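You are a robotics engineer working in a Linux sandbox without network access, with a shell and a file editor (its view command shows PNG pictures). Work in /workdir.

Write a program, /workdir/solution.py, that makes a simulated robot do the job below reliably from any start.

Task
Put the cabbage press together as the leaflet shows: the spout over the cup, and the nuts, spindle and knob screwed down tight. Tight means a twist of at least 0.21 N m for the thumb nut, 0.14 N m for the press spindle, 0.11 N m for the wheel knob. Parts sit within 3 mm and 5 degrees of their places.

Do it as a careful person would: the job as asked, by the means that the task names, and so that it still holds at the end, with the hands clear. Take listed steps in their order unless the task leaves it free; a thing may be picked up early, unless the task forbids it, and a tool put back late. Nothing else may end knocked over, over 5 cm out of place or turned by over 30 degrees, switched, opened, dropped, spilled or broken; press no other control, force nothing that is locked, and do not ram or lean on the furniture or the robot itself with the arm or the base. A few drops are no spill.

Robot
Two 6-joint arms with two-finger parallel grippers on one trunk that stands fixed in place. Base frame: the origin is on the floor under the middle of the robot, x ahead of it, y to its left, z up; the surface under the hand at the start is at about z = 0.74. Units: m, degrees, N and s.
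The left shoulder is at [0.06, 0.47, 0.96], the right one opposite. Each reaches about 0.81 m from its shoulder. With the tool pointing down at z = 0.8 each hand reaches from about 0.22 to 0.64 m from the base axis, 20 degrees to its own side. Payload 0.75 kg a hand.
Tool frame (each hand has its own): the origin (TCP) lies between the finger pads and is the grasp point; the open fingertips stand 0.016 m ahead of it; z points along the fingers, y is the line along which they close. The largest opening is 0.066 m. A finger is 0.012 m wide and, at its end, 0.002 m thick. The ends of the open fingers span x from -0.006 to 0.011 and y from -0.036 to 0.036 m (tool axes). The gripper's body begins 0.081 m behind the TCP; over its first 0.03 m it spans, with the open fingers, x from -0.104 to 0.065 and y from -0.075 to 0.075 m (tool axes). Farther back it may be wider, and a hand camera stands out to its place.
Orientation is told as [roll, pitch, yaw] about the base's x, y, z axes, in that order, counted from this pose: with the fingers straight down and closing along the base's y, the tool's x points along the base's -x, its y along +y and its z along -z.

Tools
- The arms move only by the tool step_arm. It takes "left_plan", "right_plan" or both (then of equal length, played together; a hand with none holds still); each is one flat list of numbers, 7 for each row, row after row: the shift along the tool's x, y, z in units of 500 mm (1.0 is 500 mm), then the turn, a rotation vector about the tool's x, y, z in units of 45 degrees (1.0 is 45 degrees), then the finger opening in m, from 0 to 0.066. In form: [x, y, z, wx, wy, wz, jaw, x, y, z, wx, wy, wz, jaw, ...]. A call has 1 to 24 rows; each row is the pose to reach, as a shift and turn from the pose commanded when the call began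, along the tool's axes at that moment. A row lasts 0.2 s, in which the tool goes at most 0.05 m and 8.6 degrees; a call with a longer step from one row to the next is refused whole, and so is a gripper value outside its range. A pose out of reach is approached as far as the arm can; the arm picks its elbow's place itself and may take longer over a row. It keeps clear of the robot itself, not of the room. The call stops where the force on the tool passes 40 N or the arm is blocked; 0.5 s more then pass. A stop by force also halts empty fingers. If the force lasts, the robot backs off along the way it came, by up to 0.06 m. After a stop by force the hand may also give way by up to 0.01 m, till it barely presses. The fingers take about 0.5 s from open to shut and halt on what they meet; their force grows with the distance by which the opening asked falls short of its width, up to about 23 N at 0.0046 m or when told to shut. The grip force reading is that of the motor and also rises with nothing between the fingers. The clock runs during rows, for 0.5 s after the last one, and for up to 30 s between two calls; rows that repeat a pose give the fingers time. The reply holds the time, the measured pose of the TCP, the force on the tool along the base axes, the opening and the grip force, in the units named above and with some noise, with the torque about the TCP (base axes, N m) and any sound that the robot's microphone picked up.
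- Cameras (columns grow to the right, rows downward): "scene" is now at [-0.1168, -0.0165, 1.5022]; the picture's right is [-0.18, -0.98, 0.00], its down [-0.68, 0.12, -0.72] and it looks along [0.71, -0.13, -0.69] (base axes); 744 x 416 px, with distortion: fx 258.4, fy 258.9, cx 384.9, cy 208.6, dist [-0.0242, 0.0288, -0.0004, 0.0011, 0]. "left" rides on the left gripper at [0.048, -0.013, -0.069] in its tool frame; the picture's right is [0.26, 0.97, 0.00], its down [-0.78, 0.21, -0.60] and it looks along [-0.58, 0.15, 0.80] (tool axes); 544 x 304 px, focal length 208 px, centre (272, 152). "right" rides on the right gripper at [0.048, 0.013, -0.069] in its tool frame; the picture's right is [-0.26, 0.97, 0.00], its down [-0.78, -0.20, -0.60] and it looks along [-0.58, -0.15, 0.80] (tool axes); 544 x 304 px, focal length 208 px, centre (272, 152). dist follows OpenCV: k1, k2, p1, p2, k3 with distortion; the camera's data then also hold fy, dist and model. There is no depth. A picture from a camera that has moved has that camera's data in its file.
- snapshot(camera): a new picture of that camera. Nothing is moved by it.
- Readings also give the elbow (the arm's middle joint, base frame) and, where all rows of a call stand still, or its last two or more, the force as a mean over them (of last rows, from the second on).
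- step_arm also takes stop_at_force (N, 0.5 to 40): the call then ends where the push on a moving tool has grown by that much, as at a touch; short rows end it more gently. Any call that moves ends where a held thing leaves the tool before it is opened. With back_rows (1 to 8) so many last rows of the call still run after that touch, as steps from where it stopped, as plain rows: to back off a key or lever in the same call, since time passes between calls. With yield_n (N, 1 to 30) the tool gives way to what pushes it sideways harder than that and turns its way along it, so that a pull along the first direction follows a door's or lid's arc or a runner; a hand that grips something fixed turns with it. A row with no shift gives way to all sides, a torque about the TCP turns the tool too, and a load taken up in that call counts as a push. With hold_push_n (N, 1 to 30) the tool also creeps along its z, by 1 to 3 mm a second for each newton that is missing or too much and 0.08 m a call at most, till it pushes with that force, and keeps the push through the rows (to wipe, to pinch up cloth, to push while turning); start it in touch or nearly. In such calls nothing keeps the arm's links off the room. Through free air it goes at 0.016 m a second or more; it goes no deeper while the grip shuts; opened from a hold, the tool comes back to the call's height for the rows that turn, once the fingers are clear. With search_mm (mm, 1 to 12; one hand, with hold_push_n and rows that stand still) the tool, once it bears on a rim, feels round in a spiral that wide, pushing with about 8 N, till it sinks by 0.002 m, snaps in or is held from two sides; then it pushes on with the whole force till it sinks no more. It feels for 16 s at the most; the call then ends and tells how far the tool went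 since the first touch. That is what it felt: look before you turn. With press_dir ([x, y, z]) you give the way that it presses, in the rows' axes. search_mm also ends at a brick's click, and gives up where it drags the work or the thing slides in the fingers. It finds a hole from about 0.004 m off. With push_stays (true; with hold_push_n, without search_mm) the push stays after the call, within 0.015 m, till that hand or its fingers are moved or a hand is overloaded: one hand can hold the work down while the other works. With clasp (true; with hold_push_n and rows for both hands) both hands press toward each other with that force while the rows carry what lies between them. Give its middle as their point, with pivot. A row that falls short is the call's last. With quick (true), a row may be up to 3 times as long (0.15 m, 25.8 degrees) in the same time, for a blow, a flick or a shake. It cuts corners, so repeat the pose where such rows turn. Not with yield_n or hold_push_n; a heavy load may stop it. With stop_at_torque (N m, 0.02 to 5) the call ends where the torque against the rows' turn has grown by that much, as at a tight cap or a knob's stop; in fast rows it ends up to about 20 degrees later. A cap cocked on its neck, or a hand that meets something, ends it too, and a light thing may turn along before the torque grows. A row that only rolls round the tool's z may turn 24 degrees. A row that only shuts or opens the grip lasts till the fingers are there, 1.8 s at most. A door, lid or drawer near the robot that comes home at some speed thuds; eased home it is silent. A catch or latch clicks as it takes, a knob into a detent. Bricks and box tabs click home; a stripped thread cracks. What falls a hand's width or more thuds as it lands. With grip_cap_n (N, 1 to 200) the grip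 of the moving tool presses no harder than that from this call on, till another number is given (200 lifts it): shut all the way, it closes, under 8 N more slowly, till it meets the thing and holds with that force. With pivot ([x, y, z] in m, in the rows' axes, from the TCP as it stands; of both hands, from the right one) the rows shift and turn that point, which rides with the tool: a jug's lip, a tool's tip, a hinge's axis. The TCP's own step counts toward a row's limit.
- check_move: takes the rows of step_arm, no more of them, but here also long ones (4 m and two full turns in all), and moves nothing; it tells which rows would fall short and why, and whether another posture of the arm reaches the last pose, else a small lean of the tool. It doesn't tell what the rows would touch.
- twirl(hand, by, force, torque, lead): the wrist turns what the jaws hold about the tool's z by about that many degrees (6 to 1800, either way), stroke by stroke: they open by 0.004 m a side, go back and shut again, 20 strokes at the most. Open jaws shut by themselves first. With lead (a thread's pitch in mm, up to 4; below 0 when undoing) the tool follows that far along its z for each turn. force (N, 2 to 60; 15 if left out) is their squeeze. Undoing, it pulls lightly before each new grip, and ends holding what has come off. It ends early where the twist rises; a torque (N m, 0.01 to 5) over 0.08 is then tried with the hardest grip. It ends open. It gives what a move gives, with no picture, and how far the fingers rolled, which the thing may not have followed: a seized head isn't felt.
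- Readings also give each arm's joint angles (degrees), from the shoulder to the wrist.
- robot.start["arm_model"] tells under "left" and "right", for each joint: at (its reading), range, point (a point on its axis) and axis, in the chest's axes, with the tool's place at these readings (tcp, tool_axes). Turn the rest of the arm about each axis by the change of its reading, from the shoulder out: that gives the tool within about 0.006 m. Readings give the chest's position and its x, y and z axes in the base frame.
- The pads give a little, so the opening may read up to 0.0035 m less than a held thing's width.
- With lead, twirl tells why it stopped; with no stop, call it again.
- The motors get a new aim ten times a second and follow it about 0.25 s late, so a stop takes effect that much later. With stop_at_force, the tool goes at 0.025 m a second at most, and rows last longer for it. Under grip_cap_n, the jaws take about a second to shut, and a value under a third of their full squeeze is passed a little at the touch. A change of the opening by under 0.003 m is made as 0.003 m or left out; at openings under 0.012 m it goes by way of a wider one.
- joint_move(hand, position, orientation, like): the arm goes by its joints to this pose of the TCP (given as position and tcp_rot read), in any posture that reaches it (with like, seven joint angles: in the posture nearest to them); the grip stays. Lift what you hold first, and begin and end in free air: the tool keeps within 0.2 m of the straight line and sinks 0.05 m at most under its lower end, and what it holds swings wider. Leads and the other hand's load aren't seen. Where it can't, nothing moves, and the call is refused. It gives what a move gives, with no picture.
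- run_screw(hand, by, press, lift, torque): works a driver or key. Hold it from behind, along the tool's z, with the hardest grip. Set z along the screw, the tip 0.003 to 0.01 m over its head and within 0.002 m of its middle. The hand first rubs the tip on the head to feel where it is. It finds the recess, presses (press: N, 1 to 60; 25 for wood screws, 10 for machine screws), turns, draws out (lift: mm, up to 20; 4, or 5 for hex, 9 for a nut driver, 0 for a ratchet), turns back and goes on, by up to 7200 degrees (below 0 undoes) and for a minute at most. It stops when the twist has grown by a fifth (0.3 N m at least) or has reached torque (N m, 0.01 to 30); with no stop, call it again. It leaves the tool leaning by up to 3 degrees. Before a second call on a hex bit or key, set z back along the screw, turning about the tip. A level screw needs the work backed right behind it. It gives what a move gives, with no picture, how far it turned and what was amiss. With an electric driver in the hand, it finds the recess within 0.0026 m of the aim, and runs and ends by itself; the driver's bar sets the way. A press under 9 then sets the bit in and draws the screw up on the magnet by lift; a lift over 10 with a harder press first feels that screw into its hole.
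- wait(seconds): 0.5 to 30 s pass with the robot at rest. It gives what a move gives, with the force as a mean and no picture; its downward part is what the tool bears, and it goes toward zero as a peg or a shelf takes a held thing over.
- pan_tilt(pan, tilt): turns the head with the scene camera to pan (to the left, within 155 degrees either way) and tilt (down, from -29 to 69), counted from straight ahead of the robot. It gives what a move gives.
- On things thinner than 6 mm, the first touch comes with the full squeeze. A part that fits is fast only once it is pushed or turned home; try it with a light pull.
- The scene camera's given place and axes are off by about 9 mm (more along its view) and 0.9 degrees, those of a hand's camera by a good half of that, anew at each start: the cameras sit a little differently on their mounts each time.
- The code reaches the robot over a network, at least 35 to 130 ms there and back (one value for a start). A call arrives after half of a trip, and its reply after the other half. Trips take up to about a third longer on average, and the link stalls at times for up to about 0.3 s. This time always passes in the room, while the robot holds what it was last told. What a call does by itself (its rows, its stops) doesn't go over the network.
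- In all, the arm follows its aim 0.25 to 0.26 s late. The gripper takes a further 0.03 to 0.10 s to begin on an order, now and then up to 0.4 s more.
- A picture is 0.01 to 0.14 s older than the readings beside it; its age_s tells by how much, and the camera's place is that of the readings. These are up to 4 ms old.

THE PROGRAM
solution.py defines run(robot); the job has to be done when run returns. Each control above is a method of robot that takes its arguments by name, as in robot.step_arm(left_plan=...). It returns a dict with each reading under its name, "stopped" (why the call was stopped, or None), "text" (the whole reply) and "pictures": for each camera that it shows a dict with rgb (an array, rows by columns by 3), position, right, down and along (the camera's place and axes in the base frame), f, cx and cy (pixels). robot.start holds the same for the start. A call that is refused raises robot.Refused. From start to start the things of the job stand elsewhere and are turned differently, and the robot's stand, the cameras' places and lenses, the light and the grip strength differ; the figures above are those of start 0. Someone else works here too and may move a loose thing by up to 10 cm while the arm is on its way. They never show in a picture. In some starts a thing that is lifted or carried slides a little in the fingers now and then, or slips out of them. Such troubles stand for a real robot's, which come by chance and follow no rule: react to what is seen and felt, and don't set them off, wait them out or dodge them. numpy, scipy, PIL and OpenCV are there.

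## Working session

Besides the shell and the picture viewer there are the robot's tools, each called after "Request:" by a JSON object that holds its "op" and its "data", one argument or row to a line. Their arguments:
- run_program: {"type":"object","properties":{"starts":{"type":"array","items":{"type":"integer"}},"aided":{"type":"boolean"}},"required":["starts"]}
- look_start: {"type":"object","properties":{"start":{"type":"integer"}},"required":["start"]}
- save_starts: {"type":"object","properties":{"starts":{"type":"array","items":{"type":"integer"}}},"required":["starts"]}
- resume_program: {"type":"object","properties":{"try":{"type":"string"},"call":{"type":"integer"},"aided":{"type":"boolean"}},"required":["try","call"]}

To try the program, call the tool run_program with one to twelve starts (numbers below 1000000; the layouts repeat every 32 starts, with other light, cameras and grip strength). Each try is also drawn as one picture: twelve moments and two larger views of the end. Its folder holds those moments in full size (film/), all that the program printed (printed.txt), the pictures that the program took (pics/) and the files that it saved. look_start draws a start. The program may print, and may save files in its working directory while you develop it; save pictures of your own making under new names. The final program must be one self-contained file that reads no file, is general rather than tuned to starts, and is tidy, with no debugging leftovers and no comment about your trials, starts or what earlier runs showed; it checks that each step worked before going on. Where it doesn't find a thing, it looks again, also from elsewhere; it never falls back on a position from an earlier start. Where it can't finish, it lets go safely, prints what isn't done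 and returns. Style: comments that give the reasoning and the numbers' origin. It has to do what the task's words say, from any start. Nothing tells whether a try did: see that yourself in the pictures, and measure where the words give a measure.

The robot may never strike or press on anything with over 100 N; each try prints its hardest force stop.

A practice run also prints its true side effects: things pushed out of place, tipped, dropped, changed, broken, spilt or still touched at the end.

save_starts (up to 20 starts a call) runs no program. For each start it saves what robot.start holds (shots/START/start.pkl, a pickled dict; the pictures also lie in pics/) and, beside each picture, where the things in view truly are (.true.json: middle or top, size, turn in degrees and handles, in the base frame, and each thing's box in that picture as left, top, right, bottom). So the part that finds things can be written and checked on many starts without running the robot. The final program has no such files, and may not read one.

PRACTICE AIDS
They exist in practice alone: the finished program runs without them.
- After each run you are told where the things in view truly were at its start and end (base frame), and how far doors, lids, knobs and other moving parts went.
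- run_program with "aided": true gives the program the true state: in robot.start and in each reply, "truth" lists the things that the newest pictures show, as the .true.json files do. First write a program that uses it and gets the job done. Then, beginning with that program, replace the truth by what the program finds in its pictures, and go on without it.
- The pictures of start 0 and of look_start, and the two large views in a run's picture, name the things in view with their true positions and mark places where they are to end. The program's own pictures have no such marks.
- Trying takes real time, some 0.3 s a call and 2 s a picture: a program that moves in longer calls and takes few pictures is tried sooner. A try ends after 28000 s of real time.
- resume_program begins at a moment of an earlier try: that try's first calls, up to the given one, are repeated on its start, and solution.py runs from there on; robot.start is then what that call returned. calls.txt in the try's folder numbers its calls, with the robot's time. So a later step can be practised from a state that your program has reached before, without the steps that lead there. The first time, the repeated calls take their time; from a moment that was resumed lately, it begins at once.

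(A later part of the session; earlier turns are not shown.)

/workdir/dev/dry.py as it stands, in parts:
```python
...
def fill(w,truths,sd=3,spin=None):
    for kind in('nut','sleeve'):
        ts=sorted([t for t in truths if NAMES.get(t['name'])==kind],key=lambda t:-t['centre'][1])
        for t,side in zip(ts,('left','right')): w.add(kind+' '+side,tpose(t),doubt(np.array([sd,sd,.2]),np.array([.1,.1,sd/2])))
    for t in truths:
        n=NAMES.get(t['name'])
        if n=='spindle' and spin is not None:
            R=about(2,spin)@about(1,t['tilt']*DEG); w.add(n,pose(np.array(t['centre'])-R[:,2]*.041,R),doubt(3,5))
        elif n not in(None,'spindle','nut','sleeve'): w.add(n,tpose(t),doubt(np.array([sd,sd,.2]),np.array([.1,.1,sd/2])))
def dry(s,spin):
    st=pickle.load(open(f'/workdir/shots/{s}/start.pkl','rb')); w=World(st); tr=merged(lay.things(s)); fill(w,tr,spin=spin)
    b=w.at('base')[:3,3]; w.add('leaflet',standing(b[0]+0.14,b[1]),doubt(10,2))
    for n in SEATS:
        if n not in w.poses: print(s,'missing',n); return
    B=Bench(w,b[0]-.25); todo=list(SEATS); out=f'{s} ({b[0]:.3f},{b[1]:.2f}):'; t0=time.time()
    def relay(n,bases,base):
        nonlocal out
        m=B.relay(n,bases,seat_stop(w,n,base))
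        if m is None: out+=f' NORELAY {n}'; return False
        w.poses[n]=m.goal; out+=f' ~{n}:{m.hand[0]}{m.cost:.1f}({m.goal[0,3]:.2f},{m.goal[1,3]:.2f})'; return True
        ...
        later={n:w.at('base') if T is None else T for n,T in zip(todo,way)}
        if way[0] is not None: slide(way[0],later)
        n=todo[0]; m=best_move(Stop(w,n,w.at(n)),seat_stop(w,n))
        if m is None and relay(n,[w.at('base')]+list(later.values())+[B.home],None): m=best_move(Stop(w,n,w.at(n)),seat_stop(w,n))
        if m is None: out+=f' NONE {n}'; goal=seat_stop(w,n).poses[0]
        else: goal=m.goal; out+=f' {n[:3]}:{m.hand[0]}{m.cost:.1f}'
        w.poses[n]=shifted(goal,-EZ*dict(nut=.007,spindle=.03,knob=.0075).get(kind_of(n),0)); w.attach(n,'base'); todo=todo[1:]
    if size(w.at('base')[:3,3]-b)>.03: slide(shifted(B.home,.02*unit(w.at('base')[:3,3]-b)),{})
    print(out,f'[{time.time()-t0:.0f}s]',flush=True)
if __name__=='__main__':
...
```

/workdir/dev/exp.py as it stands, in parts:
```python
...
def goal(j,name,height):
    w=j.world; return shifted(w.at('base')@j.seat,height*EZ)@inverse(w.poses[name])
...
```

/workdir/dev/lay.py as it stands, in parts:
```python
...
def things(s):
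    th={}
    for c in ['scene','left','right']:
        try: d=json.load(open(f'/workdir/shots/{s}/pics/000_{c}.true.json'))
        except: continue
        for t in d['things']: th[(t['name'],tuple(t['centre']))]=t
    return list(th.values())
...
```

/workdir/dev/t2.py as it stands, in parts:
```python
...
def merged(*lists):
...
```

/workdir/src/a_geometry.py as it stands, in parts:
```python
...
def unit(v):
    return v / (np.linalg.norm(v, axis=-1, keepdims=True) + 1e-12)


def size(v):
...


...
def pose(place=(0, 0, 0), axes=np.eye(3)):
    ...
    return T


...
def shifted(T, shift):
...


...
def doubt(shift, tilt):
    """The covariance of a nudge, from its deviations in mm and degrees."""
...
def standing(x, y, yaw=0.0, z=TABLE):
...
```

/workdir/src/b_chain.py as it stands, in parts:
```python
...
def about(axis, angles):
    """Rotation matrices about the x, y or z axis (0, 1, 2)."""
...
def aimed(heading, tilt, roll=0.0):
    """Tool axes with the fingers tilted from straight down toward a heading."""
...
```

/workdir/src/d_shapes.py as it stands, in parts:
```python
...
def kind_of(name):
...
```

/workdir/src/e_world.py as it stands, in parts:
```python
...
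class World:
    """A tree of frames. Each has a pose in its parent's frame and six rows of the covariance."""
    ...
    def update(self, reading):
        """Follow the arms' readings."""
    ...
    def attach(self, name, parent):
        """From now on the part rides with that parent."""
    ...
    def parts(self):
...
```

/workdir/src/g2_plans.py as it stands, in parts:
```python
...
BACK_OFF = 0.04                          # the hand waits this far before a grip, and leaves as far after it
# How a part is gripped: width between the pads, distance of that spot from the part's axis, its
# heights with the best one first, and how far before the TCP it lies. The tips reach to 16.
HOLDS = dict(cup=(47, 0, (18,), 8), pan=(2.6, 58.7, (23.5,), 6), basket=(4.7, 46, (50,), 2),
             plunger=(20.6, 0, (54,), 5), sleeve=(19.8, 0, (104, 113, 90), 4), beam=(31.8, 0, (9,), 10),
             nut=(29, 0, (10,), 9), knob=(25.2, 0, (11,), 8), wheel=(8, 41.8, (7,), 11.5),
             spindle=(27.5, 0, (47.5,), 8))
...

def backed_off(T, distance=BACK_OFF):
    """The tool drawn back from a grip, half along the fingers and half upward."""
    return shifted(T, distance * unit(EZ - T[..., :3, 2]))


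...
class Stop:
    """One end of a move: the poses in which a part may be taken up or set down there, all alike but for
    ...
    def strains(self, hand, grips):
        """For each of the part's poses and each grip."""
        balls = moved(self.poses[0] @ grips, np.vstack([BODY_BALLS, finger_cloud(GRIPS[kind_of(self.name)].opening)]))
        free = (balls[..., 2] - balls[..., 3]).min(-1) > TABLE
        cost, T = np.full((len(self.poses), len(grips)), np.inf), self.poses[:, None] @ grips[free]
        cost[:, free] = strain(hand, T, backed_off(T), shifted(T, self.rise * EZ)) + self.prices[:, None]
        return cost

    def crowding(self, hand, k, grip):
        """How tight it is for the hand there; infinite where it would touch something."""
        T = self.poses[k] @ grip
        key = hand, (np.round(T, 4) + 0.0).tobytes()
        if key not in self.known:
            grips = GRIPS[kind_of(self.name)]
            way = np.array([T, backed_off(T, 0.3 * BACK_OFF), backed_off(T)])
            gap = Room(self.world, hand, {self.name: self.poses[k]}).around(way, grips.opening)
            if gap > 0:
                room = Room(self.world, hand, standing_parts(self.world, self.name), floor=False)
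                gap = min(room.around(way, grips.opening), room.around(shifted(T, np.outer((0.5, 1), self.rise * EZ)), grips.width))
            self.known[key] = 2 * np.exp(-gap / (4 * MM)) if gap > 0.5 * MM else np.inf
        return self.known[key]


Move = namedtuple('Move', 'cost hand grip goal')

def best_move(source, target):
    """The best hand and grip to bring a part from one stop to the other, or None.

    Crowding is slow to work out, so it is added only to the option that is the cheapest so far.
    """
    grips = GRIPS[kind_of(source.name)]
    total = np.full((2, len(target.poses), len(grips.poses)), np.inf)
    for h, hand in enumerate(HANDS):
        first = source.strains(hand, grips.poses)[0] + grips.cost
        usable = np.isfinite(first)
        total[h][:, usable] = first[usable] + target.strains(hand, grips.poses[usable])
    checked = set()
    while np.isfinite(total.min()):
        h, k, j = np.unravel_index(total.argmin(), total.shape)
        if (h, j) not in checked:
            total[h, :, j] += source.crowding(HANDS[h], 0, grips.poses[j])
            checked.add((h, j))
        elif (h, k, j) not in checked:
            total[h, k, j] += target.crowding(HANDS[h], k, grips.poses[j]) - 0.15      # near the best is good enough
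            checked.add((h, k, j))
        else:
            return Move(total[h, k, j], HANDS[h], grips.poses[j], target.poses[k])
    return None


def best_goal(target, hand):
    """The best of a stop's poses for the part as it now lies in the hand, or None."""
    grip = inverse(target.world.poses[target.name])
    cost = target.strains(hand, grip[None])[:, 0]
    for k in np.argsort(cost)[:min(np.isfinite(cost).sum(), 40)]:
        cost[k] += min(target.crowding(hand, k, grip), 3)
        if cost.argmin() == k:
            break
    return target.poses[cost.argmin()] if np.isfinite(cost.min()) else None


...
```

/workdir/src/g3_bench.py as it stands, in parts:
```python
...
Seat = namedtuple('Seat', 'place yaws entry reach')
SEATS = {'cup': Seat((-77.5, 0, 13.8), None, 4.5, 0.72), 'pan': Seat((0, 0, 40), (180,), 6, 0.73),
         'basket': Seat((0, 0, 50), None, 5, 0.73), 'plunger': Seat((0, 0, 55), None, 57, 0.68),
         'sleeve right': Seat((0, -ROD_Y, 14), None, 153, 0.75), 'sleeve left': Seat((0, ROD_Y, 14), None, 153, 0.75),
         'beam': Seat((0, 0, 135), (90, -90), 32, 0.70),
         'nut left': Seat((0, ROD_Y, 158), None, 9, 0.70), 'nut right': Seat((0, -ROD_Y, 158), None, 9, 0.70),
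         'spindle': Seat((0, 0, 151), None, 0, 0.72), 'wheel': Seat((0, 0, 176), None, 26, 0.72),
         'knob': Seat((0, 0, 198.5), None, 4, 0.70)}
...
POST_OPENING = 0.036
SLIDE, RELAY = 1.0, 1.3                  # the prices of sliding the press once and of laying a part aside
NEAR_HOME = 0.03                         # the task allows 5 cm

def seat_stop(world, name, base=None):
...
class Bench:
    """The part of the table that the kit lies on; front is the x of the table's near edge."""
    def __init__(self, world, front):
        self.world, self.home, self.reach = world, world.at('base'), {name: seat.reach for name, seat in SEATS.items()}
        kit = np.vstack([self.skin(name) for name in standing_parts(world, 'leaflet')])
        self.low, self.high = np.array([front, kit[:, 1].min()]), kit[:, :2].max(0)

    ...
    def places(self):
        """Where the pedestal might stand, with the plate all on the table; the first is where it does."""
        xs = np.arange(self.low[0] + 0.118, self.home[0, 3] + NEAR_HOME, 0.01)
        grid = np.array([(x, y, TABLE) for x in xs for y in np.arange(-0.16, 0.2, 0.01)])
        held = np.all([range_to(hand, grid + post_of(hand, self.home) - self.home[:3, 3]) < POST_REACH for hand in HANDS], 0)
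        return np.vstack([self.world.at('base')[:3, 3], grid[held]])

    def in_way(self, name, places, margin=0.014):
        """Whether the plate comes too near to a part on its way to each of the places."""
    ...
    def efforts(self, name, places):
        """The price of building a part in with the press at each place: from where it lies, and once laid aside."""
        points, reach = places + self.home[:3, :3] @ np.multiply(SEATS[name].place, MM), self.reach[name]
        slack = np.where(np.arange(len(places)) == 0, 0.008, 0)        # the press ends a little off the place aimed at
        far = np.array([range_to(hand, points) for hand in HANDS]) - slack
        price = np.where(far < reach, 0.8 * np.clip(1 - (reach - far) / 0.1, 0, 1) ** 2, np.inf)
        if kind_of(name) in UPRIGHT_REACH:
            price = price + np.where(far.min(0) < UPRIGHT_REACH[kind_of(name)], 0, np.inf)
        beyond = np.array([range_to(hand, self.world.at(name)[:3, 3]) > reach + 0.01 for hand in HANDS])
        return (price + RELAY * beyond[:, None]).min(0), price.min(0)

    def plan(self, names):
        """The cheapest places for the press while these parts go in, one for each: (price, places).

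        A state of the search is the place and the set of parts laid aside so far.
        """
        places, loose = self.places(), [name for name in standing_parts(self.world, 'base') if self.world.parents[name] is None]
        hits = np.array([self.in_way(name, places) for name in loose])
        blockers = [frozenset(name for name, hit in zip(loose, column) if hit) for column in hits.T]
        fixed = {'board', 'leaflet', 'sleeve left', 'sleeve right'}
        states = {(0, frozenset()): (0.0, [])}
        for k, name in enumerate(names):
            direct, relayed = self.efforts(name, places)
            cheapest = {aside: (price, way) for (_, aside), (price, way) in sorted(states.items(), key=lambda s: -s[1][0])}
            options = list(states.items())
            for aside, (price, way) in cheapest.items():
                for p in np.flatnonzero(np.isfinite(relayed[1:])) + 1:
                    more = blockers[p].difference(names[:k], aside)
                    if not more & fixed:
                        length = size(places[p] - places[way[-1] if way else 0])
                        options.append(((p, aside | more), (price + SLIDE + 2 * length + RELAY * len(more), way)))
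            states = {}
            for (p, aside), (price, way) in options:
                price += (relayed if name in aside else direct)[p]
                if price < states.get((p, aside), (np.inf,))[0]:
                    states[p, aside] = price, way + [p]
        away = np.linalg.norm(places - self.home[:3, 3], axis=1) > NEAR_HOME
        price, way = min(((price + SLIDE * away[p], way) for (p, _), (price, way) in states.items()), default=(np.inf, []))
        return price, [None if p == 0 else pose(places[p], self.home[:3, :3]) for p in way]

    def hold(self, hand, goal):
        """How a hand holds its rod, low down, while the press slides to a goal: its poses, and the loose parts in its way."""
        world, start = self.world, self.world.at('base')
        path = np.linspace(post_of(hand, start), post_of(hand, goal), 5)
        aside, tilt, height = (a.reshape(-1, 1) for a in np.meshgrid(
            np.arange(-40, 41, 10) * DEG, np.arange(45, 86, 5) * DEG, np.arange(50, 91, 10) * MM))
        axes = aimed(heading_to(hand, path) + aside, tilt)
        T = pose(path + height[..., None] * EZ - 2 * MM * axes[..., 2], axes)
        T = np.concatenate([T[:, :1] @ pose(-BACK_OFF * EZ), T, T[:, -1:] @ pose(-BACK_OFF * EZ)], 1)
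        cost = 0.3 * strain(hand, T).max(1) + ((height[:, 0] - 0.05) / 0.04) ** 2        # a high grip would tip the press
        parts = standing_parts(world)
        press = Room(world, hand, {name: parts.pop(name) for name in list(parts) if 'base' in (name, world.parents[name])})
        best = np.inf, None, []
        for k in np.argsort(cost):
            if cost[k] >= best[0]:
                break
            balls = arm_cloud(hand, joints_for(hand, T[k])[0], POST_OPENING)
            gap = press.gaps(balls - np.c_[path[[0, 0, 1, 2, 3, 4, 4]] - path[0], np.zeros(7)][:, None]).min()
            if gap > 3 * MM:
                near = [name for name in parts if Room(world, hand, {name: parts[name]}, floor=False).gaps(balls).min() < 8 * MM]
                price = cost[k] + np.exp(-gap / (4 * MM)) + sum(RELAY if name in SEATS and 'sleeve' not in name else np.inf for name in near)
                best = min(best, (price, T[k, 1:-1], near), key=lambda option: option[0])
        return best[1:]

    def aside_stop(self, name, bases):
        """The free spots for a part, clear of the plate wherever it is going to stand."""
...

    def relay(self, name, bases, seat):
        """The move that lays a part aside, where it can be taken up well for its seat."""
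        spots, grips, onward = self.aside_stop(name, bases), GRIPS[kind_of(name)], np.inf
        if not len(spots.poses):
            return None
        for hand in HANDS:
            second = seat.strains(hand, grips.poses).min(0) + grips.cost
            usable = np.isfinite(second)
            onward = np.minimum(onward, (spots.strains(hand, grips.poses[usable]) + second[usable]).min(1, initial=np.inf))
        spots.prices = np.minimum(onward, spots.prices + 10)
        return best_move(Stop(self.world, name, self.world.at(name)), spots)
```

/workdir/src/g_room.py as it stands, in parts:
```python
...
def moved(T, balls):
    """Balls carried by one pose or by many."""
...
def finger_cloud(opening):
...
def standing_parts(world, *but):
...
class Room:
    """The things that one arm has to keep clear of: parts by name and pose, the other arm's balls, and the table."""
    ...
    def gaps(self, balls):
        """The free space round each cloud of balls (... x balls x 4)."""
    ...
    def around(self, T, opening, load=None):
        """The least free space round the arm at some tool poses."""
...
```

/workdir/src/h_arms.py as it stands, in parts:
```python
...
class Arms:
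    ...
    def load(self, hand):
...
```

```bash
cd /workdir; python3 - <<'E'
p='src/g3_bench.py'; s=open(p).read()
s=s.replace("SLIDE, RELAY = 1.0, 1.3                  # the prices of sliding the press once and of laying a part aside\n",
"""# The prices of sliding the press once, and of laying a part aside: more where it may tip, roll or swing.
SLIDE = 1.0
RELAY = {**dict.fromkeys(HOLDS, 1.3), 'beam': 2.5, 'spindle': 2.0, 'sleeve': 8.0, 'board': np.inf, 'leaflet': np.inf}
""")
s=s.replace("(price + RELAY * beyond[:, None])","(price + RELAY[kind_of(name)] * beyond[:, None])")
s=s.replace("""        fixed = {'board', 'leaflet', 'sleeve left', 'sleeve right'}
""","")
s=s.replace("""                    if not more & fixed:
                        length = size(places[p] - places[way[-1] if way else 0])
                        options.append(((p, aside | more), (price + SLIDE + 2 * length + RELAY * len(more), way)))
""","""                    toll = SLIDE + 2 * size(places[p] - places[way[-1] if way else 0]) + sum(RELAY[kind_of(n)] for n in more)
                    options.append(((p, aside | more), (price + toll, way)))
""")
s=s.replace("sum(RELAY if name in SEATS and 'sleeve' not in name else np.inf for name in near)","sum(RELAY[kind_of(name)] for name in near)")
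open(p,'w').write(s)
p='dev/dry.py'; s=open(p).read()
s=s.replace("""            R=about(2,spin)@about(1,t['tilt']*DEG); w.add(n,pose(np.array(t['centre'])-R[:,2]*.041,R),doubt(3,5))
""","""            sp=t
""").replace("def dry(s,spin):","""    if spin is not None:
        best=None
        for a in spin+np.arange(0,6.28,.4):
            R=about(2,a)@about(1,sp['tilt']*DEG); T=pose(np.array(sp['centre'])-R[:,2]*.041,R); g=min(Room(w,floor=False).gaps(moved(T,SKIN['spindle'])),0.002)
            if best is None or g>best[0]: best=g,T
        w.add('spindle',best[1],doubt(3,5))
def dry(s,spin):""").replace("    if spin is not None:\n        best","    if spin is not None and sp:\n        best").replace("    for kind in('nut','sleeve'):","    sp=None\n    for kind in('nut','sleeve'):")
open(p,'w').write(s)
E
export OMP_NUM_THREADS=1 OPENBLAS_NUM_THREADS=1; (timeout 570 python3 dev/dry.py $(seq 0 2 31) > v/d0.txt 2>&1 &  timeout 570 python3 dev/dry.py $(seq 1 2 31) > v/d1.txt 2>&1; wait); cat v/d0.txt v/d1.txt | sort -n
```

```text
0 (0.545,0.01): cup:l0.7 ~nut right:r1.2(0.55,-0.20) h50/61,50/61 >>(0.443,-0.02) pan:l0.4 bas:l0.2 plu:r0.2 sle:r0.4 sle:r1.6 bea:r0.4 h45/71,45/71 >>(0.413,-0.05) nut:l0.2 nut:r0.0 spi:r2.5 whe:r0.1 kno:l0.9 h50/71,45/81 >>(0.527,0.00) [24s]
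1 (0.495,0.01): cup:l0.4 pan:l0.5 bas:l0.3 plu:r1.0 h50/61,45/71 >>(0.473,-0.03) sle:r0.1 sle:r1.7 bea:r0.5 nut:r0.2 h45/71,45/81 >>(0.403,-0.04) nut:l0.3 NORELAY spindle NONE spindle whe:r0.0 kno:l0.5 h50/71,45/81 >>(0.477,0.00) [29s]
2 (0.495,0.06): cup:l0.2 pan:l0.2 bas:l0.0 plu:l0.4 sle:r0.9 ~sleeve left:r1.1(0.29,-0.10) sle:l0.3 bea:r3.1 nut:l0.1 h45/81,45/71 >>(0.403,0.04) nut:r0.2 ~spindle:r3.9(0.46,-0.23) spi:r2.0 whe:r0.9 kno:l0.2 h45/81,50/71 >>(0.475,0.06) [17s]
3 (0.545,0.01): cup:l0.5 ~nut right:r0.6(0.49,-0.18) h45/71,50/61 >>(0.413,0.05) pan:l0.3 bas:l-0.0 plu:r0.6 sle:r0.9 sle:r2.8 bea:r0.8 nut:l0.0 nut:r0.1 NORELAY spindle NONE spindle whe:r1.0 kno:l0.1 h45/81,50/71 >>(0.526,0.02) [25s]
4 (0.495,0.06): cup:l0.2 pan:l0.2 bas:l0.0 plu:l1.1 sle:r0.9 ~sleeve left:r1.1(0.32,-0.09) sle:l0.3 bea:r3.1 nut:l0.1 h45/81,45/71 >>(0.413,0.05) nut:r0.2 NORELAY spindle NONE spindle whe:r1.0 kno:l0.2 h45/81,50/71 >>(0.475,0.06) [41s]
5 (0.595,0.11): cup:l0.4 pan:l0.6 bas:l0.8 plu:l0.9 ~nut left:l0.3(0.48,0.34) ~nut right:l0.7(0.57,0.31) h45/71,50/91 >>(0.463,0.07) sle:r1.3 sle:r4.6 bea:r1.8 h45/71,55/61 >>(0.463,0.17) nut:l0.1 nut:l0.1 h45/81,55/61 >>(0.463,0.10) spi:r2.8 whe:r3.4 kno:l0.4 h45/81,50/71 >>(0.575,0.11) [9s]
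6 (0.595,0.06): h50/61,55/61 >>(0.463,0.04) cup:l0.2 pan:l0.1 bas:l0.0 plu:r1.2 h50/61,50/61 >>(0.463,0.00) sle:r1.3 sle:r2.8 bea:r0.7 nut:l1.9 nut:r0.2 h50/71,45/81 >>(0.463,-0.10) spi:r2.9 whe:r0.0 kno:l1.7 h55/61,45/81 >>(0.582,0.04) [21s]
7 (0.445,0.11): h45/81,50/61 >>(0.423,0.13) cup:l0.3 pan:l0.2 bas:l0.0 plu:l0.0 sle:r1.0 sle:l1.5 bea:l2.0 nut:l1.3 nut:l0.2 spi:r2.1 whe:r3.3 kno:l0.1 [26s]
8 (0.545,0.11): cup:l0.2 ~nut right:l0.8(0.46,0.27) h45/71,50/61 >>(0.413,0.07) pan:l0.3 bas:l-0.0 plu:r1.0 h45/71,50/61 >>(0.413,0.05) sle:r0.9 sle:r2.8 bea:r1.0 nut:l1.1 nut:l0.5 spi:r1.6 whe:r1.0 kno:l0.1 h45/81,50/71 >>(0.527,0.10) [39s]
9 (0.595,-0.04): cup:l1.5 ~nut left:l0.8(0.54,0.16) ~nut right:r0.5(0.39,-0.29) h50/61,50/61 >>(0.463,0.00) pan:l0.2 bas:l0.9 plu:r0.5 sle:r0.3 sle:r2.8 bea:r0.7 nut:l0.1 h50/71,45/71 >>(0.463,-0.10) nut:r0.1 spi:r4.4 whe:r0.0 kno:l2.0 h55/61,45/81 >>(0.577,-0.05) [22s]
10 (0.545,0.01): cup:l0.6 pan:l1.1 bas:l1.1 plu:r1.7 sle:r0.9 ~sleeve left:r1.9(0.37,-0.12) sle:l0.8 ~beam:r10.0(0.52,-0.24) NONE beam h50/71,55/61 >>(0.523,0.07) nut:l0.2 h45/81,55/61 >>(0.413,0.12) nut:r1.0 spi:l2.1 whe:r3.2 kno:l-0.1 h45/81,55/61 >>(0.530,0.02) [32s]
11 (0.545,0.11): cup:l0.2 ~nut left:l0.8(0.49,0.25) ~nut right:r1.2(0.55,-0.14) ~knob:l0.8(0.34,0.22) h45/71,50/61 >>(0.413,0.07) pan:l0.2 bas:l-0.0 plu:r1.0 sle:r0.7 sle:r3.2 bea:r1.3 h45/71,45/71 >>(0.413,0.05) nut:l0.0 nut:r0.1 NORELAY spindle NONE spindle whe:r1.0 kno:l0.1 h45/81,50/71 >>(0.527,0.10) [42s]
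12 (0.545,0.11): cup:l0.2 pan:l0.2 bas:l0.1 plu:l0.5 ~nut left:l0.5(0.49,0.28) h45/71,45/71 >>(0.413,0.05) sle:r0.5 sle:r2.8 bea:r0.9 nut:l0.0 nut:r0.2 NORELAY spindle NONE spindle whe:r1.0 kno:l0.1 h45/81,50/71 >>(0.527,0.10) [30s]
13 (0.495,0.11): cup:l0.2 pan:l0.3 bas:l-0.1 plu:l0.0 h45/81,50/61 >>(0.373,0.07) sle:r0.7 sle:r2.9 bea:r0.7 nut:l0.1 nut:r0.1 spi:r1.9 whe:r0.9 kno:l-0.0 h45/81,50/71 >>(0.476,0.10) [21s]
14 (0.495,0.06): cup:l0.3 pan:l0.2 bas:l-0.0 plu:l0.4 h45/71,45/71 >>(0.403,0.04) sle:r0.3 sle:r2.9 bea:r1.3 nut:l0.5 nut:r0.2 spi:r3.2 whe:r0.9 kno:l0.1 h45/81,50/71 >>(0.475,0.06) [43s]
15 (0.495,0.06): cup:l0.2 pan:l0.2 bas:l0.0 plu:l0.6 h45/71,45/91 >>(0.363,0.05) sle:r0.1 sle:r1.9 bea:r0.4 nut:l-0.0 nut:r0.1 spi:r2.6 whe:r0.5 kno:l1.4 h45/81,50/71 >>(0.475,0.06) [29s]
16 (0.495,0.01): cup:l0.4 pan:l0.5 ~spindle:r2.2(0.28,-0.12) h45/71,50/61 >>(0.413,0.05) bas:l-0.1 plu:r0.6 sle:r0.3 sle:r2.8 bea:r0.8 nut:l0.1 nut:r0.1 spi:r2.5 whe:r1.0 kno:l0.2 h45/81,50/71 >>(0.477,0.02) [41s]
17 (0.595,0.01): cup:l0.9 NORELAY plunger >>(0.463,0.00) pan:l0.3 bas:l0.2 plu:r0.5 sle:r0.9 sle:r2.8 bea:r0.7 NORELAY nut left NONE nut left NORELAY nut right NONE nut right h50/71,45/81 >>(0.463,-0.10) NORELAY spindle NONE spindle whe:r0.0 kno:l2.0 h55/61,45/81 >>(0.580,-0.00) [17s]
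18 (0.545,0.16): cup:l0.2 h45/71,55/61 >>(0.483,0.19) pan:l0.2 bas:l-0.0 plu:l0.0 sle:r2.7 sle:l2.5 ~beam:r0.6(0.40,-0.05) bea:l0.2 nut:l0.2 nut:l0.1 NORELAY spindle NONE spindle whe:l2.0 kno:l0.0 h45/81,55/61 >>(0.527,0.17) [13s]
19 (0.545,0.11): cup:l0.2 pan:l0.2 bas:l0.1 plu:l0.5 ~beam:r1.3(0.49,-0.16) h45/71,45/71 >>(0.413,0.05) sle:r1.0 sle:r2.8 bea:r0.8 nut:l0.1 NORELAY nut right NONE nut right spi:l2.1 whe:r1.0 kno:l1.1 h45/81,50/71 >>(0.527,0.10) [14s]
20 (0.495,0.11): cup:l0.2 ~nut right:l0.7(0.56,0.28) h45/91,50/61 >>(0.363,0.10) pan:l0.1 bas:l1.0 plu:l0.4 sle:r0.4 sle:r4.2 bea:r1.0 nut:l0.1 nut:l0.1 ~spindle:r2.3(0.41,-0.09) spi:r3.4 whe:r1.5 kno:l-0.1 h45/91,50/71 >>(0.475,0.11) [21s]
21 (0.495,0.06): cup:l0.2 pan:l0.2 bas:l-0.0 plu:l0.4 sle:r0.9 ~sleeve left:r1.2(0.29,-0.10) sle:l0.3 bea:r3.1 nut:l0.1 h45/81,45/71 >>(0.413,0.05) nut:r0.5 ~spindle:r2.3(0.46,-0.20) spi:r2.6 whe:r1.0 kno:l0.1 h45/81,50/71 >>(0.475,0.06) [36s]
22 (0.495,0.11): cup:l0.2 pan:l0.2 bas:l-0.1 plu:l0.4 ~nut left:l0.4(0.44,0.27) ~nut right:r0.2(0.35,-0.12) h45/71,50/61 >>(0.363,0.05) sle:r0.6 sle:r1.8 bea:r0.3 nut:l0.0 nut:r0.3 NORELAY spindle NONE spindle whe:r0.5 kno:l-0.0 h45/81,50/71 >>(0.477,0.10) [45s]
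23 (0.545,0.11): cup:l0.2 pan:l0.3 bas:l0.1 plu:l0.4 ~nut left:l0.4(0.40,0.27) h45/71,50/61 >>(0.413,0.09) sle:r0.9 sle:r4.4 bea:r1.4 h45/71,45/71 >>(0.413,0.05) nut:l0.0 nut:r0.2 NORELAY spindle NONE spindle whe:r1.0 kno:l0.1 h45/81,50/71 >>(0.527,0.10) [25s]
24 (0.495,0.06): cup:r0.8 pan:l0.2 bas:l0.0 plu:l0.4 sle:r0.8 ~sleeve left:r1.5(0.29,-0.11) sle:l0.3 bea:r3.1 h50/71,45/71 >>(0.453,0.01) nut:l0.1 nut:r0.2 h45/81,50/71 >>(0.403,0.04) spi:r0.4 whe:r0.9 kno:l0.1 h45/81,50/71 >>(0.475,0.06) [41s]
25 (0.495,-0.04): cup:l0.8 pan:l1.7 bas:l1.2 plu:r0.5 sle:r0.3 sle:r1.9 bea:r0.6 h45/71,50/71 >>(0.483,0.02) nut:l0.2 h45/81,45/71 >>(0.413,0.05) nut:r0.2 ~spindle:r2.1(0.48,-0.36) spi:r1.4 whe:r1.0 kno:l0.0 h45/81,50/71 >>(0.482,-0.03) [14s]
26 (0.495,0.06): cup:l0.2 pan:l0.2 bas:l0.0 plu:l0.4 sle:r0.8 ~sleeve left:r1.5(0.32,-0.11) sle:l0.4 ~beam:r4.8(0.38,-0.14) bea:l1.7 nut:l0.1 h45/81,45/71 >>(0.413,0.05) nut:r0.2 spi:r2.6 whe:r1.0 kno:l0.1 h45/81,50/71 >>(0.475,0.06) [13s]
27 (0.545,0.01): cup:l0.5 ~nut left:l0.7(0.55,0.20) h50/61,50/61 >>(0.463,0.00) pan:l0.2 bas:l0.2 plu:r0.5 sle:r0.4 sle:r2.8 bea:r0.7 nut:l0.1 nut:r0.2 h45/81,50/71 >>(0.413,0.05) NORELAY spindle NONE spindle whe:r1.0 kno:l0.0 h45/81,50/71 >>(0.526,0.02) [35s]
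28 (0.545,0.11): cup:l0.2 pan:l0.2 bas:l0.1 plu:l0.4 h50/61,45/91 >>(0.493,0.08) sle:r1.0 ~sleeve left:r3.6(0.40,-0.13) sle:l1.4 ~beam:r10.3(0.52,-0.19) NONE beam nut:l0.2 h50/71,45/71 >>(0.463,0.00) nut:r0.2 h45/81,50/71 >>(0.413,0.05) NORELAY spindle NONE spindle whe:r1.0 kno:l0.1 h45/81,50/71 >>(0.527,0.10) [15s]
29 (0.595,0.11): cup:l2.1 pan:l0.5 bas:l0.6 plu:l0.9 NOHOLD[False, True] >>(0.493,-0.05) sle:r1.6 sle:r2.8 NORELAY beam NONE beam NORELAY nut right NONE nut right ~nut left:l0.4(0.42,0.25) NORELAY wheel >>(0.463,0.00) nut:l0.2 NORELAY wheel >>(0.463,-0.10) spi:r4.7 NORELAY wheel NONE wheel kno:l1.8 h55/61,45/91 >>(0.584,0.09) [22s]
30 (0.545,0.11): cup:l0.2 pan:l0.3 bas:l0.1 plu:l0.4 ~nut right:l0.5(0.46,0.29) h45/81,45/91 >>(0.413,0.12) sle:r0.8 sle:l2.8 bea:r2.2 nut:l0.0 nut:l0.2 spi:r2.1 whe:r3.2 kno:l-0.1 h45/81,55/61 >>(0.525,0.11) [11s]
31 (0.495,0.01): cup:l0.4 pan:l0.4 bas:l0.3 plu:l0.6 h50/61,45/71 >>(0.443,-0.02) sle:r0.1 sle:r1.6 bea:r0.3 nut:l0.2 h50/71,45/71 >>(0.393,-0.03) nut:r0.1 spi:r4.8 whe:r0.1 kno:l0.4 h50/71,45/81 >>(0.476,0.00) [35s]
```

```bash
cd /workdir; python3 - <<'E'
p='src/g2_plans.py'; s=open(p).read()
a=s.index("# How a part is gripped"); b=s.index("def backed_off(")
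s=s[:a]+'''# Where a part is gripped, in mm: the width between the pads, that spot's distance from the part's axis,
# its height, and how far before the TCP it lies (the tips reach to 16); then the price of that hold.
Hold = namedtuple('Hold', 'width radius height ahead price', defaults=[0])
HOLDS = dict(cup=[Hold(47, 0, 18, 8)], pan=[Hold(2.6, 58.7, 23.5, 6)], basket=[Hold(4.7, 46, 50, 2)],
             plunger=[Hold(20.6, 0, 54, 5)], sleeve=[Hold(19.8, 0, 104, 4), Hold(19.8, 0, 85, 4, 0.3)],
             beam=[Hold(31.8, 0, 9, 10)], nut=[Hold(29, 0, 10, 9)], knob=[Hold(25.2, 0, 11, 8)],
             wheel=[Hold(8, 41.8, 7, 11.5)], spindle=[Hold(27.5, 0, 47.5, 8), Hold(6.8, 0, 67, 9, 1.0)])
AIR = 14 * MM                            # the fingers open this much wider than the part


class Grips:
    """All ways to grip one kind of part: tool poses in the part's frame, with widths and prices."""

    def __init__(self, kind):
        holds = np.array(HOLDS[kind])
        headings = np.arange(0, 360, 180 if kind == 'beam' else 15)
        tilts = np.arange(-50, 51, 10) if kind in BY_WALL else np.arange(-110, 111, 10)
        heading, tilt, which, side = (a.ravel() for a in np.meshgrid(
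            headings * DEG, tilts * DEG, range(len(holds)), (1, -1) if kind in BY_WALL else (0,)))
        axes, (width, radius, height, ahead, price) = aimed(heading, tilt), holds[which].T
        spot = (side * radius)[:, None] * axes[..., 1] + np.outer(height, EZ)
        self.poses, self.widths = pose((spot - ahead[:, None] * axes[..., 2]) * MM, axes), width * MM
        self.prices = price + np.abs(side) * (tilt / (30 * DEG)) ** 2        # a tilt at a wall lets the part swing


GRIPS = {kind: Grips(kind) for kind in HOLDS}


'''+s[b:]
s=s.replace("finger_cloud(GRIPS[kind_of(self.name)].opening)","finger_cloud(GRIPS[kind_of(self.name)].widths.min())")
s=s.replace("def crowding(self, hand, k, grip):","def crowding(self, hand, k, grip, width):")
s=s.replace("            grips = GRIPS[kind_of(self.name)]\n            way =","            way =")
s=s.replace("around(way, grips.opening)","around(way, width + AIR)").replace("self.rise * EZ)), grips.width))","self.rise * EZ)), width))")
s=s.replace("'cost hand grip goal'","'cost hand grip width goal'").replace("+ grips.cost","+ grips.prices")
s=s.replace("0, grips.poses[j])\n","0, grips.poses[j], grips.widths[j])\n").replace("k, grips.poses[j]) - 0.15      # near the best is good enough","k, grips.poses[j], grips.widths[j]) - 0.15      # near the best will do")
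s=s.replace("grips.poses[j], target.poses[k])","grips.poses[j], grips.widths[j], target.poses[k])")
s=s.replace("target.crowding(hand, k, grip), 3)","target.crowding(hand, k, grip, target.world.opening[hand]), 3)")
open(p,'w').write(s)
p='src/g3_bench.py'; s=open(p).read()
s=s.replace("+ grips.cost","+ grips.prices")
s=s.replace("None, 4.5, 0.72)","None, 4.5, 0.71)").replace("(180,), 6, 0.73)","(180,), 6, 0.72)").replace("None, 5, 0.73)","None, 5, 0.72)").replace("57, 0.68","57, 0.67").replace("153, 0.75","153, 0.705").replace("32, 0.70","32, 0.68").replace("None, 0, 0.72","None, 0, 0.70").replace("26, 0.72","26, 0.68")
s=s.replace("> reach + 0.01 for hand","> 0.72 for hand")
open(p,'w').write(s)
E
cat > dev/why.py <<'E'
from dry import *
s=int(sys.argv[1]); n=sys.argv[2]
st=pickle.load(open(f'/workdir/shots/{s}/start.pkl','rb')); w=World(st); tr=merged(lay.things(s)); fill(w,tr,spin=np.random.default_rng(s).uniform(0,6.28))
for k in w.parts(): print(k,w.at(k)[:3,3],end='; ')
S=Stop(w,n,w.at(n)); g=GRIPS[kind_of(n)]
for h in HANDS:
    c=S.strains(h,g.poses)[0]; ok=np.flatnonzero(np.isfinite(c)); cr=np.array([S.crowding(h,0,g.poses[j],g.widths[j]) for j in ok]); print('\n',h,len(ok),np.isfinite(cr).sum(),(c[ok]+cr).min(initial=99))
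B=Bench(w,w.at('base')[0,3]-.25); print(len(B.aside_stop(n,[w.at('base'),standing(.463,0)]).poses),B.low,B.high)
E
cd dev; python3 why.py 17 plunger;python3 why.py 17 'nut left'; python3 why.py 19 'nut right'; python3 why.py 29 beam
```

```text
nut left [ 0.432 -0.011  0.74 ]; nut right [ 0.37  -0.024  0.74 ]; sleeve left [ 0.644 -0.165  0.752]; sleeve right [ 0.668 -0.214  0.752]; cup [0.439 0.105 0.74 ]; pan [0.41  0.271 0.74 ]; basket [0.609 0.207 0.74 ]; plunger [ 0.42  -0.117  0.74 ]; beam [ 0.559 -0.233  0.74 ]; wheel [ 0.44 -0.3   0.74]; knob [0.713 0.285 0.74 ]; base [0.595 0.01  0.74 ]; board [ 0.67  -0.219  0.74 ]; spindle [ 0.716 -0.306  0.746]; 
 left 26 25 0.6199661696362854

 right 212 208 0.006914191140572069
80 [ 0.345 -0.347] [0.79 0.33]
nut left [ 0.432 -0.011  0.74 ]; nut right [ 0.37  -0.024  0.74 ]; sleeve left [ 0.644 -0.165  0.752]; sleeve right [ 0.668 -0.214  0.752]; cup [0.439 0.105 0.74 ]; pan [0.41  0.271 0.74 ]; basket [0.609 0.207 0.74 ]; plunger [ 0.42  -0.117  0.74 ]; beam [ 0.559 -0.233  0.74 ]; wheel [ 0.44 -0.3   0.74]; knob [0.713 0.285 0.74 ]; base [0.595 0.01  0.74 ]; board [ 0.67  -0.219  0.74 ]; spindle [ 0.716 -0.306  0.746]; 
 left 49 46 0.14415734581252176

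 right 84 76 0.07045896723151553
920 [ 0.345 -0.347] [0.79 0.33]
nut left [0.31  0.212 0.74 ]; nut right [0.677 0.189 0.74 ]; sleeve left [ 0.613 -0.052  0.752]; sleeve right [ 0.627 -0.105  0.752]; cup [0.366 0.15  0.74 ]; pan [0.403 0.352 0.74 ]; basket [0.578 0.327 0.74 ]; plunger [ 0.41  -0.077  0.74 ]; beam [ 0.508 -0.122  0.74 ]; wheel [ 0.36 -0.2   0.74]; knob [0.67  0.286 0.74 ]; base [0.545 0.11  0.74 ]; board [ 0.628 -0.11   0.74 ]; spindle [ 0.375 -0.137  0.754]; 
 left 6 0 99.0

 right 0 0 99.0
380 [ 0.295 -0.247] [0.692 0.415]
nut left [0.383 0.1   0.74 ]; nut right [ 0.475 -0.046  0.74 ]; sleeve left [ 0.679 -0.071  0.752]; sleeve right [ 0.672 -0.126  0.752]; cup [0.717 0.338 0.74 ]; pan [0.55  0.461 0.74 ]; basket [0.598 0.306 0.74 ]; plunger [ 0.375 -0.012  0.74 ]; beam [ 0.54  -0.128  0.74 ]; wheel [ 0.428 -0.164  0.74 ]; knob [0.403 0.173 0.74 ]; base [0.595 0.11  0.74 ]; board [ 0.671 -0.131  0.74 ]; spindle [ 0.571 -0.197  0.746]; 
 left 0 0 99.0

 right 8 8 0.3202902671794495
56 [ 0.345 -0.228] [0.739 0.525]
```

```bash
cd /workdir; python3 - <<'E'
p='src/g3_bench.py'; s=open(p).read()
s=s.replace("RELAY = {**dict.fromkeys(HOLDS, 1.3), 'beam': 2.5, 'spindle': 2.0, 'sleeve': 8.0, 'board': np.inf, 'leaflet': np.inf}",
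"RELAY = dict(dict.fromkeys(HOLDS, 1.8), nut=1.2, knob=1.2, beam=2.5, spindle=2.0, sleeve=8.0, board=np.inf, leaflet=np.inf)")
s=s.replace("""        self.world, self.home, self.reach = world, world.at('base'), {name: seat.reach for name, seat in SEATS.items()}
""","""        self.world, self.home, self.relays = world, world.at('base'), dict.fromkeys(SEATS, 0)
        self.barred, self.stuck, self.unfit = [], set(), []        # places, parts and (part, place) that proved no good
""")
s=s.replace("""        return np.vstack([self.world.at('base')[:3, 3], grid[held]])
""","""        for place in self.barred:
            held &= np.linalg.norm(grid - place, axis=1) > 0.016
        return np.vstack([self.world.at('base')[:3, 3], grid[held]])
""")
s=s.replace("MM), self.reach[name]\n","MM), SEATS[name].reach\n")
s=s.replace("""        beyond = np.array(""","""        for place in (place for part, place in self.unfit if part == name):
            price[:, np.linalg.norm(places - place, axis=1) < 0.03] = np.inf
        beyond = np.array(""")
s=s.replace("""                    options.append(((p, aside | more), (price + toll, way)))
""","""                    if way or not more & self.stuck:
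                        options.append(((p, aside | more), (price + toll, way)))
""")
s=s.replace("sum(RELAY[kind_of(name)] for name in near)","sum(np.inf if name in self.stuck else RELAY[kind_of(name)] for name in near)")
a=s.index("    def relay(self")
s=s[:a]+'''    def relay(self, name, bases, seat, needed):
        """The move that lays a part aside where it can be taken up well for its seat, or None.

        If the relay is needed for that only, the onward move is checked in full.
        """
        world, spots, grips, onward = self.world, self.aside_stop(name, bases), GRIPS[kind_of(name)], np.inf
        if not len(spots.poses) or self.relays[name] > 3:
            return None
        for hand in HANDS:
            second = seat.strains(hand, grips.poses) + grips.prices
            usable = np.flatnonzero(np.isfinite(second.min(0)))
            second = [second[:, j].min() + (seat.crowding(hand, second[:, j].argmin(), grips.poses[j], grips.widths[j]) if needed else 0)
                      for j in usable]
            onward = np.minimum(onward, (spots.strains(hand, grips.poses[usable]) + second).min(1, initial=np.inf))
        spots.prices += onward if needed else np.minimum(onward, 8)
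        source = Stop(world, name, world.at(name))
        for _ in range(5):
            move = best_move(source, spots)
            if move is None or not needed or best_move(Stop(world, name, move.goal), seat):
                return move
            spots.prices[np.linalg.norm(spots.poses[:, :3, 3] - move.goal[:3, 3], axis=1) < 0.04] = np.inf
        return None

    def toward(self, goal, later):
        """The next action in sliding the press to a goal, or None if that proves no good."""
        world = self.world
        holds = {hand: self.hold(hand, goal) for hand in HANDS}
        blockers = [name for name in standing_parts(world, 'base') if world.parents[name] is None and self.in_way(name, goal[None, :3, 3])[0]]
        blockers += [name for _, near in holds.values() for name in near]
        if any(poses is None for poses, _ in holds.values()) or set(blockers) - set(later):
            self.barred.append(goal[:3, 3])
            return None
        if not blockers:
            return Action('slide', 'base', (goal, {hand: poses for hand, (poses, _) in holds.items()}))
        for name in blockers:
            move = self.relay(name, [world.at('base'), *later.values(), self.home], seat_stop(world, name, later[name]), False)
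            if move:
                return Action('relay', name, move)
        self.stuck.update(blockers)
        return None

    def next_action(self, names):
        """What to do next so that these parts get into the press: a slide, a relay or the putting in of the first."""
        world, here = self.world, self.world.at('base')
        self.barred, self.stuck = [], set()
        swapped = [{'nut left': 'nut right', 'nut right': 'nut left'}.get(name, name) for name in names]
        for _ in range(20):
            (_, way), order = min(((self.plan(order), order) for order in ([names, swapped] if {*names} == {*swapped} else [names])),
                                  key=lambda option: option[0][0])
            if not way:
                break
            name, later = order[0], {name: here if T is None else T for name, T in zip(order, way)}
            if way[0] is not None:
                action = self.toward(way[0], later)
                if action:
                    return action
                continue
            move = best_move(Stop(world, name, world.at(name)), seat_stop(world, name))
            if move is None or move.cost > 4 and kind_of(name) != 'sleeve' and not self.relays[name]:
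                relay = self.relay(name, [here, *later.values(), self.home], seat_stop(world, name), True)
                if relay:
                    return Action('relay', name, relay)
            if move:
                return Action('put', name, move)
            if sum(part == name for part, _ in self.unfit) >= 2:
                break
            self.unfit.append((name, here[:3, 3]))
        return None

    def way_home(self):
        """The slide that takes the press back, as far as the hands can go with it."""
        away = self.world.at('base')[:3, 3] - self.home[:3, 3]
        actions = (self.toward(shifted(self.home, short * unit(away)), {}) for short in (0.01, 0.02, NEAR_HOME))
        return next((action for action in actions if action), None)
'''
s=s.replace("NEAR_HOME = 0.03 ","Action = namedtuple('Action', 'what name how')\nNEAR_HOME = 0.03 ")
open(p,'w').write(s)
p='dev/dry.py'; s=open(p).read()
a=s.index("    def relay(n"); b=s.index("    print(out,f'[")
s=s[:a]+'''    for _ in range(40):
        if not todo and size(w.at('base')[:3,3]-b)<.035: break
        act=B.next_action(todo) if todo else B.way_home()
        if act is None: 
            out+=f' **NONE {todo[:1]}**'
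            if not todo: break
            act=Action('put',todo[0],Move(0,'x',0,0,seat_stop(w,todo[0]).poses[0])); B.unfit=[]
        n,m=act.name,act.how
        if act.what=='slide': w.poses['base']=g=m[0]; out+=f' >>({g[0,3]:.2f},{g[1,3]:.2f})'
        elif act.what=='relay': w.poses[n]=m.goal; B.relays[n]+=1; out+=f' ~{n}:{m.hand[0]}{m.cost:.1f}'
        else:
            out+=f' {n[:2]}:{m.hand[0]}{m.cost:.1f}'; todo.remove(n)
            w.poses[n]=shifted(m.goal,-EZ*dict(nut=.007,spindle=.03,knob=.0075).get(kind_of(n),0)); w.attach(n,'base')
'''+s[b:]
s=s.replace("b[0]+0.14,","b[0]+0.165,")
open(p,'w').write(s)
E
cd dev; export OMP_NUM_THREADS=1 OPENBLAS_NUM_THREADS=1; (timeout 570 python3 dry.py 2 10 17 19 28 1 > ../v/d0.txt 2>&1 &  timeout 570 python3 dry.py 29 5 18 12 22 9 > ../v/d1.txt 2>&1; wait); cat ../v/d0.txt ../v/d1.txt | sort -n
```

```text
1 (0.495,0.01): cu:l0.4 pa:l0.5 ba:l0.3 pl:r1.0 >>(0.47,-0.03) sl:r0.1 sl:r1.7 be:r0.5 nu:r0.2 >>(0.40,-0.04) nu:l0.3 sp:r4.0 wh:r0.0 kn:l0.5 >>(0.49,0.01) [32s]
2 (0.495,0.06): cu:l0.2 pa:l0.2 ba:l0.0 pl:l0.4 ~nut left:l0.9 >>(0.36,0.01) sl:r0.0 sl:r1.2 be:r0.1 nu:l0.0 nu:r0.3 sp:r3.8 wh:r0.1 kn:l0.2 >>(0.49,0.06) [16s]
5 (0.595,0.11): cu:l0.4 pa:l0.6 ba:l0.8 pl:l0.9 >>(0.51,0.07) ~nut right:r7.0 >>(0.46,0.07) sl:r1.3 sl:r4.6 be:r1.8 nu:l0.2 >>(0.46,0.00) nu:r1.9 >>(0.46,0.10) sp:r2.8 wh:r3.4 kn:l0.4 >>(0.59,0.11) [13s]
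9 (0.595,-0.04): cu:l1.5 ~nut left:l1.2 ~nut right:r1.1 >>(0.46,0.00) pa:l0.2 ba:l0.9 pl:r0.5 sl:r0.3 sl:r2.8 be:r0.7 nu:l0.5 >>(0.46,-0.10) nu:r0.1 ~spindle:r2.3 sp:r1.6 wh:r0.0 kn:l2.0 >>(0.59,-0.04) [30s]
10 (0.545,0.01): cu:l0.6 ~nut left:l1.1 ~spindle:r3.8 >>(0.41,0.05) pa:l0.2 ba:l-0.0 pl:r0.6 sl:r0.3 sl:r2.8 be:r0.8 nu:l0.1 nu:r0.2 sp:r1.8 wh:r1.0 kn:l0.1 >>(0.54,0.01) [39s]
12 (0.545,0.11): cu:l0.2 pa:l0.2 ba:l0.1 pl:l0.5 ~nut left:l0.8 >>(0.41,0.05) sl:r0.5 sl:r2.9 be:r0.9 nu:l0.1 nu:r0.2 ~spindle:r5.9 sp:r2.8 wh:r1.0 kn:l0.1 >>(0.54,0.11) [21s]
17 (0.595,0.01): cu:l0.9 ~nut left:l1.1 ~nut right:r1.8 pa:l2.5 ~plunger:l2.8 >>(0.46,0.00) ba:l0.2 pl:l0.5 sl:r0.9 sl:r2.8 be:r0.9 nu:l0.4 >>(0.46,-0.10) nu:r0.1 >>(0.46,-0.13) >>(0.49,-0.13) **NONE ['spindle']** sp:x0.0 wh:r0.0 ~knob:l3.0 kn:r0.3 **NONE []** [25s]
18 (0.545,0.16): cu:l0.2 pa:l0.2 ba:l-0.0 pl:l0.1 >>(0.48,0.14) ~nut left:l0.7 ~nut right:r1.0 sl:r1.7 sl:l2.5 >>(0.51,0.14) >>(0.51,0.17) **NONE ['beam']** be:x0.0 >>(0.41,0.05) nu:l0.1 nu:r0.4 >>(0.41,0.08) >>(0.44,0.08) **NONE ['spindle']** sp:x0.0 wh:l2.0 kn:l0.0 >>(0.54,0.15) [31s]
19 (0.545,0.11): cu:l0.2 pa:l0.2 ba:l0.1 pl:l0.5 ~beam:r1.6 >>(0.41,0.05) sl:r1.0 sl:r2.9 be:r0.8 nu:l0.1 nu:l1.1 sp:l2.1 wh:r1.0 kn:l0.3 >>(0.54,0.11) [10s]
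22 (0.495,0.11): cu:l0.2 pa:l0.2 ba:l-0.1 pl:l0.4 ~nut left:l0.8 ~nut right:r0.5 >>(0.36,0.05) sl:r0.6 sl:r1.8 be:r0.3 nu:l0.1 nu:r0.3 sp:l2.1 wh:r0.5 kn:l-0.0 >>(0.49,0.11) [49s]
28 (0.545,0.11): cu:l0.2 pa:l0.2 ba:l0.1 pl:l0.4 ~nut left:l0.7 ~nut right:r1.1 ~beam:r1.2 >>(0.41,0.05) sl:r0.9 sl:r2.9 be:r0.8 nu:l0.1 nu:r0.2 ~spindle:r3.8 sp:r1.7 wh:r1.0 kn:l0.1 >>(0.54,0.11) [18s]
29 (0.595,0.11): >>(0.54,0.11) cu:l1.8 pa:l0.2 ba:l0.1 pl:l0.4 sl:r2.4 ~nut right:l9.5 ~knob:l2.4 >>(0.54,0.14) ~nut right:l8.1 >>(0.54,0.17) **NONE ['sleeve left']** sl:x0.0 >>(0.54,0.14) >>(0.53,0.11) **NONE ['beam']** be:x0.0 nu:l0.2 ~knob:l2.4 >>(0.47,0.18) nu:l0.3 >>(0.46,0.10) ~spindle:r2.4 sp:r1.9 wh:r3.3 kn:l0.1 >>(0.59,0.11) [49s]
```

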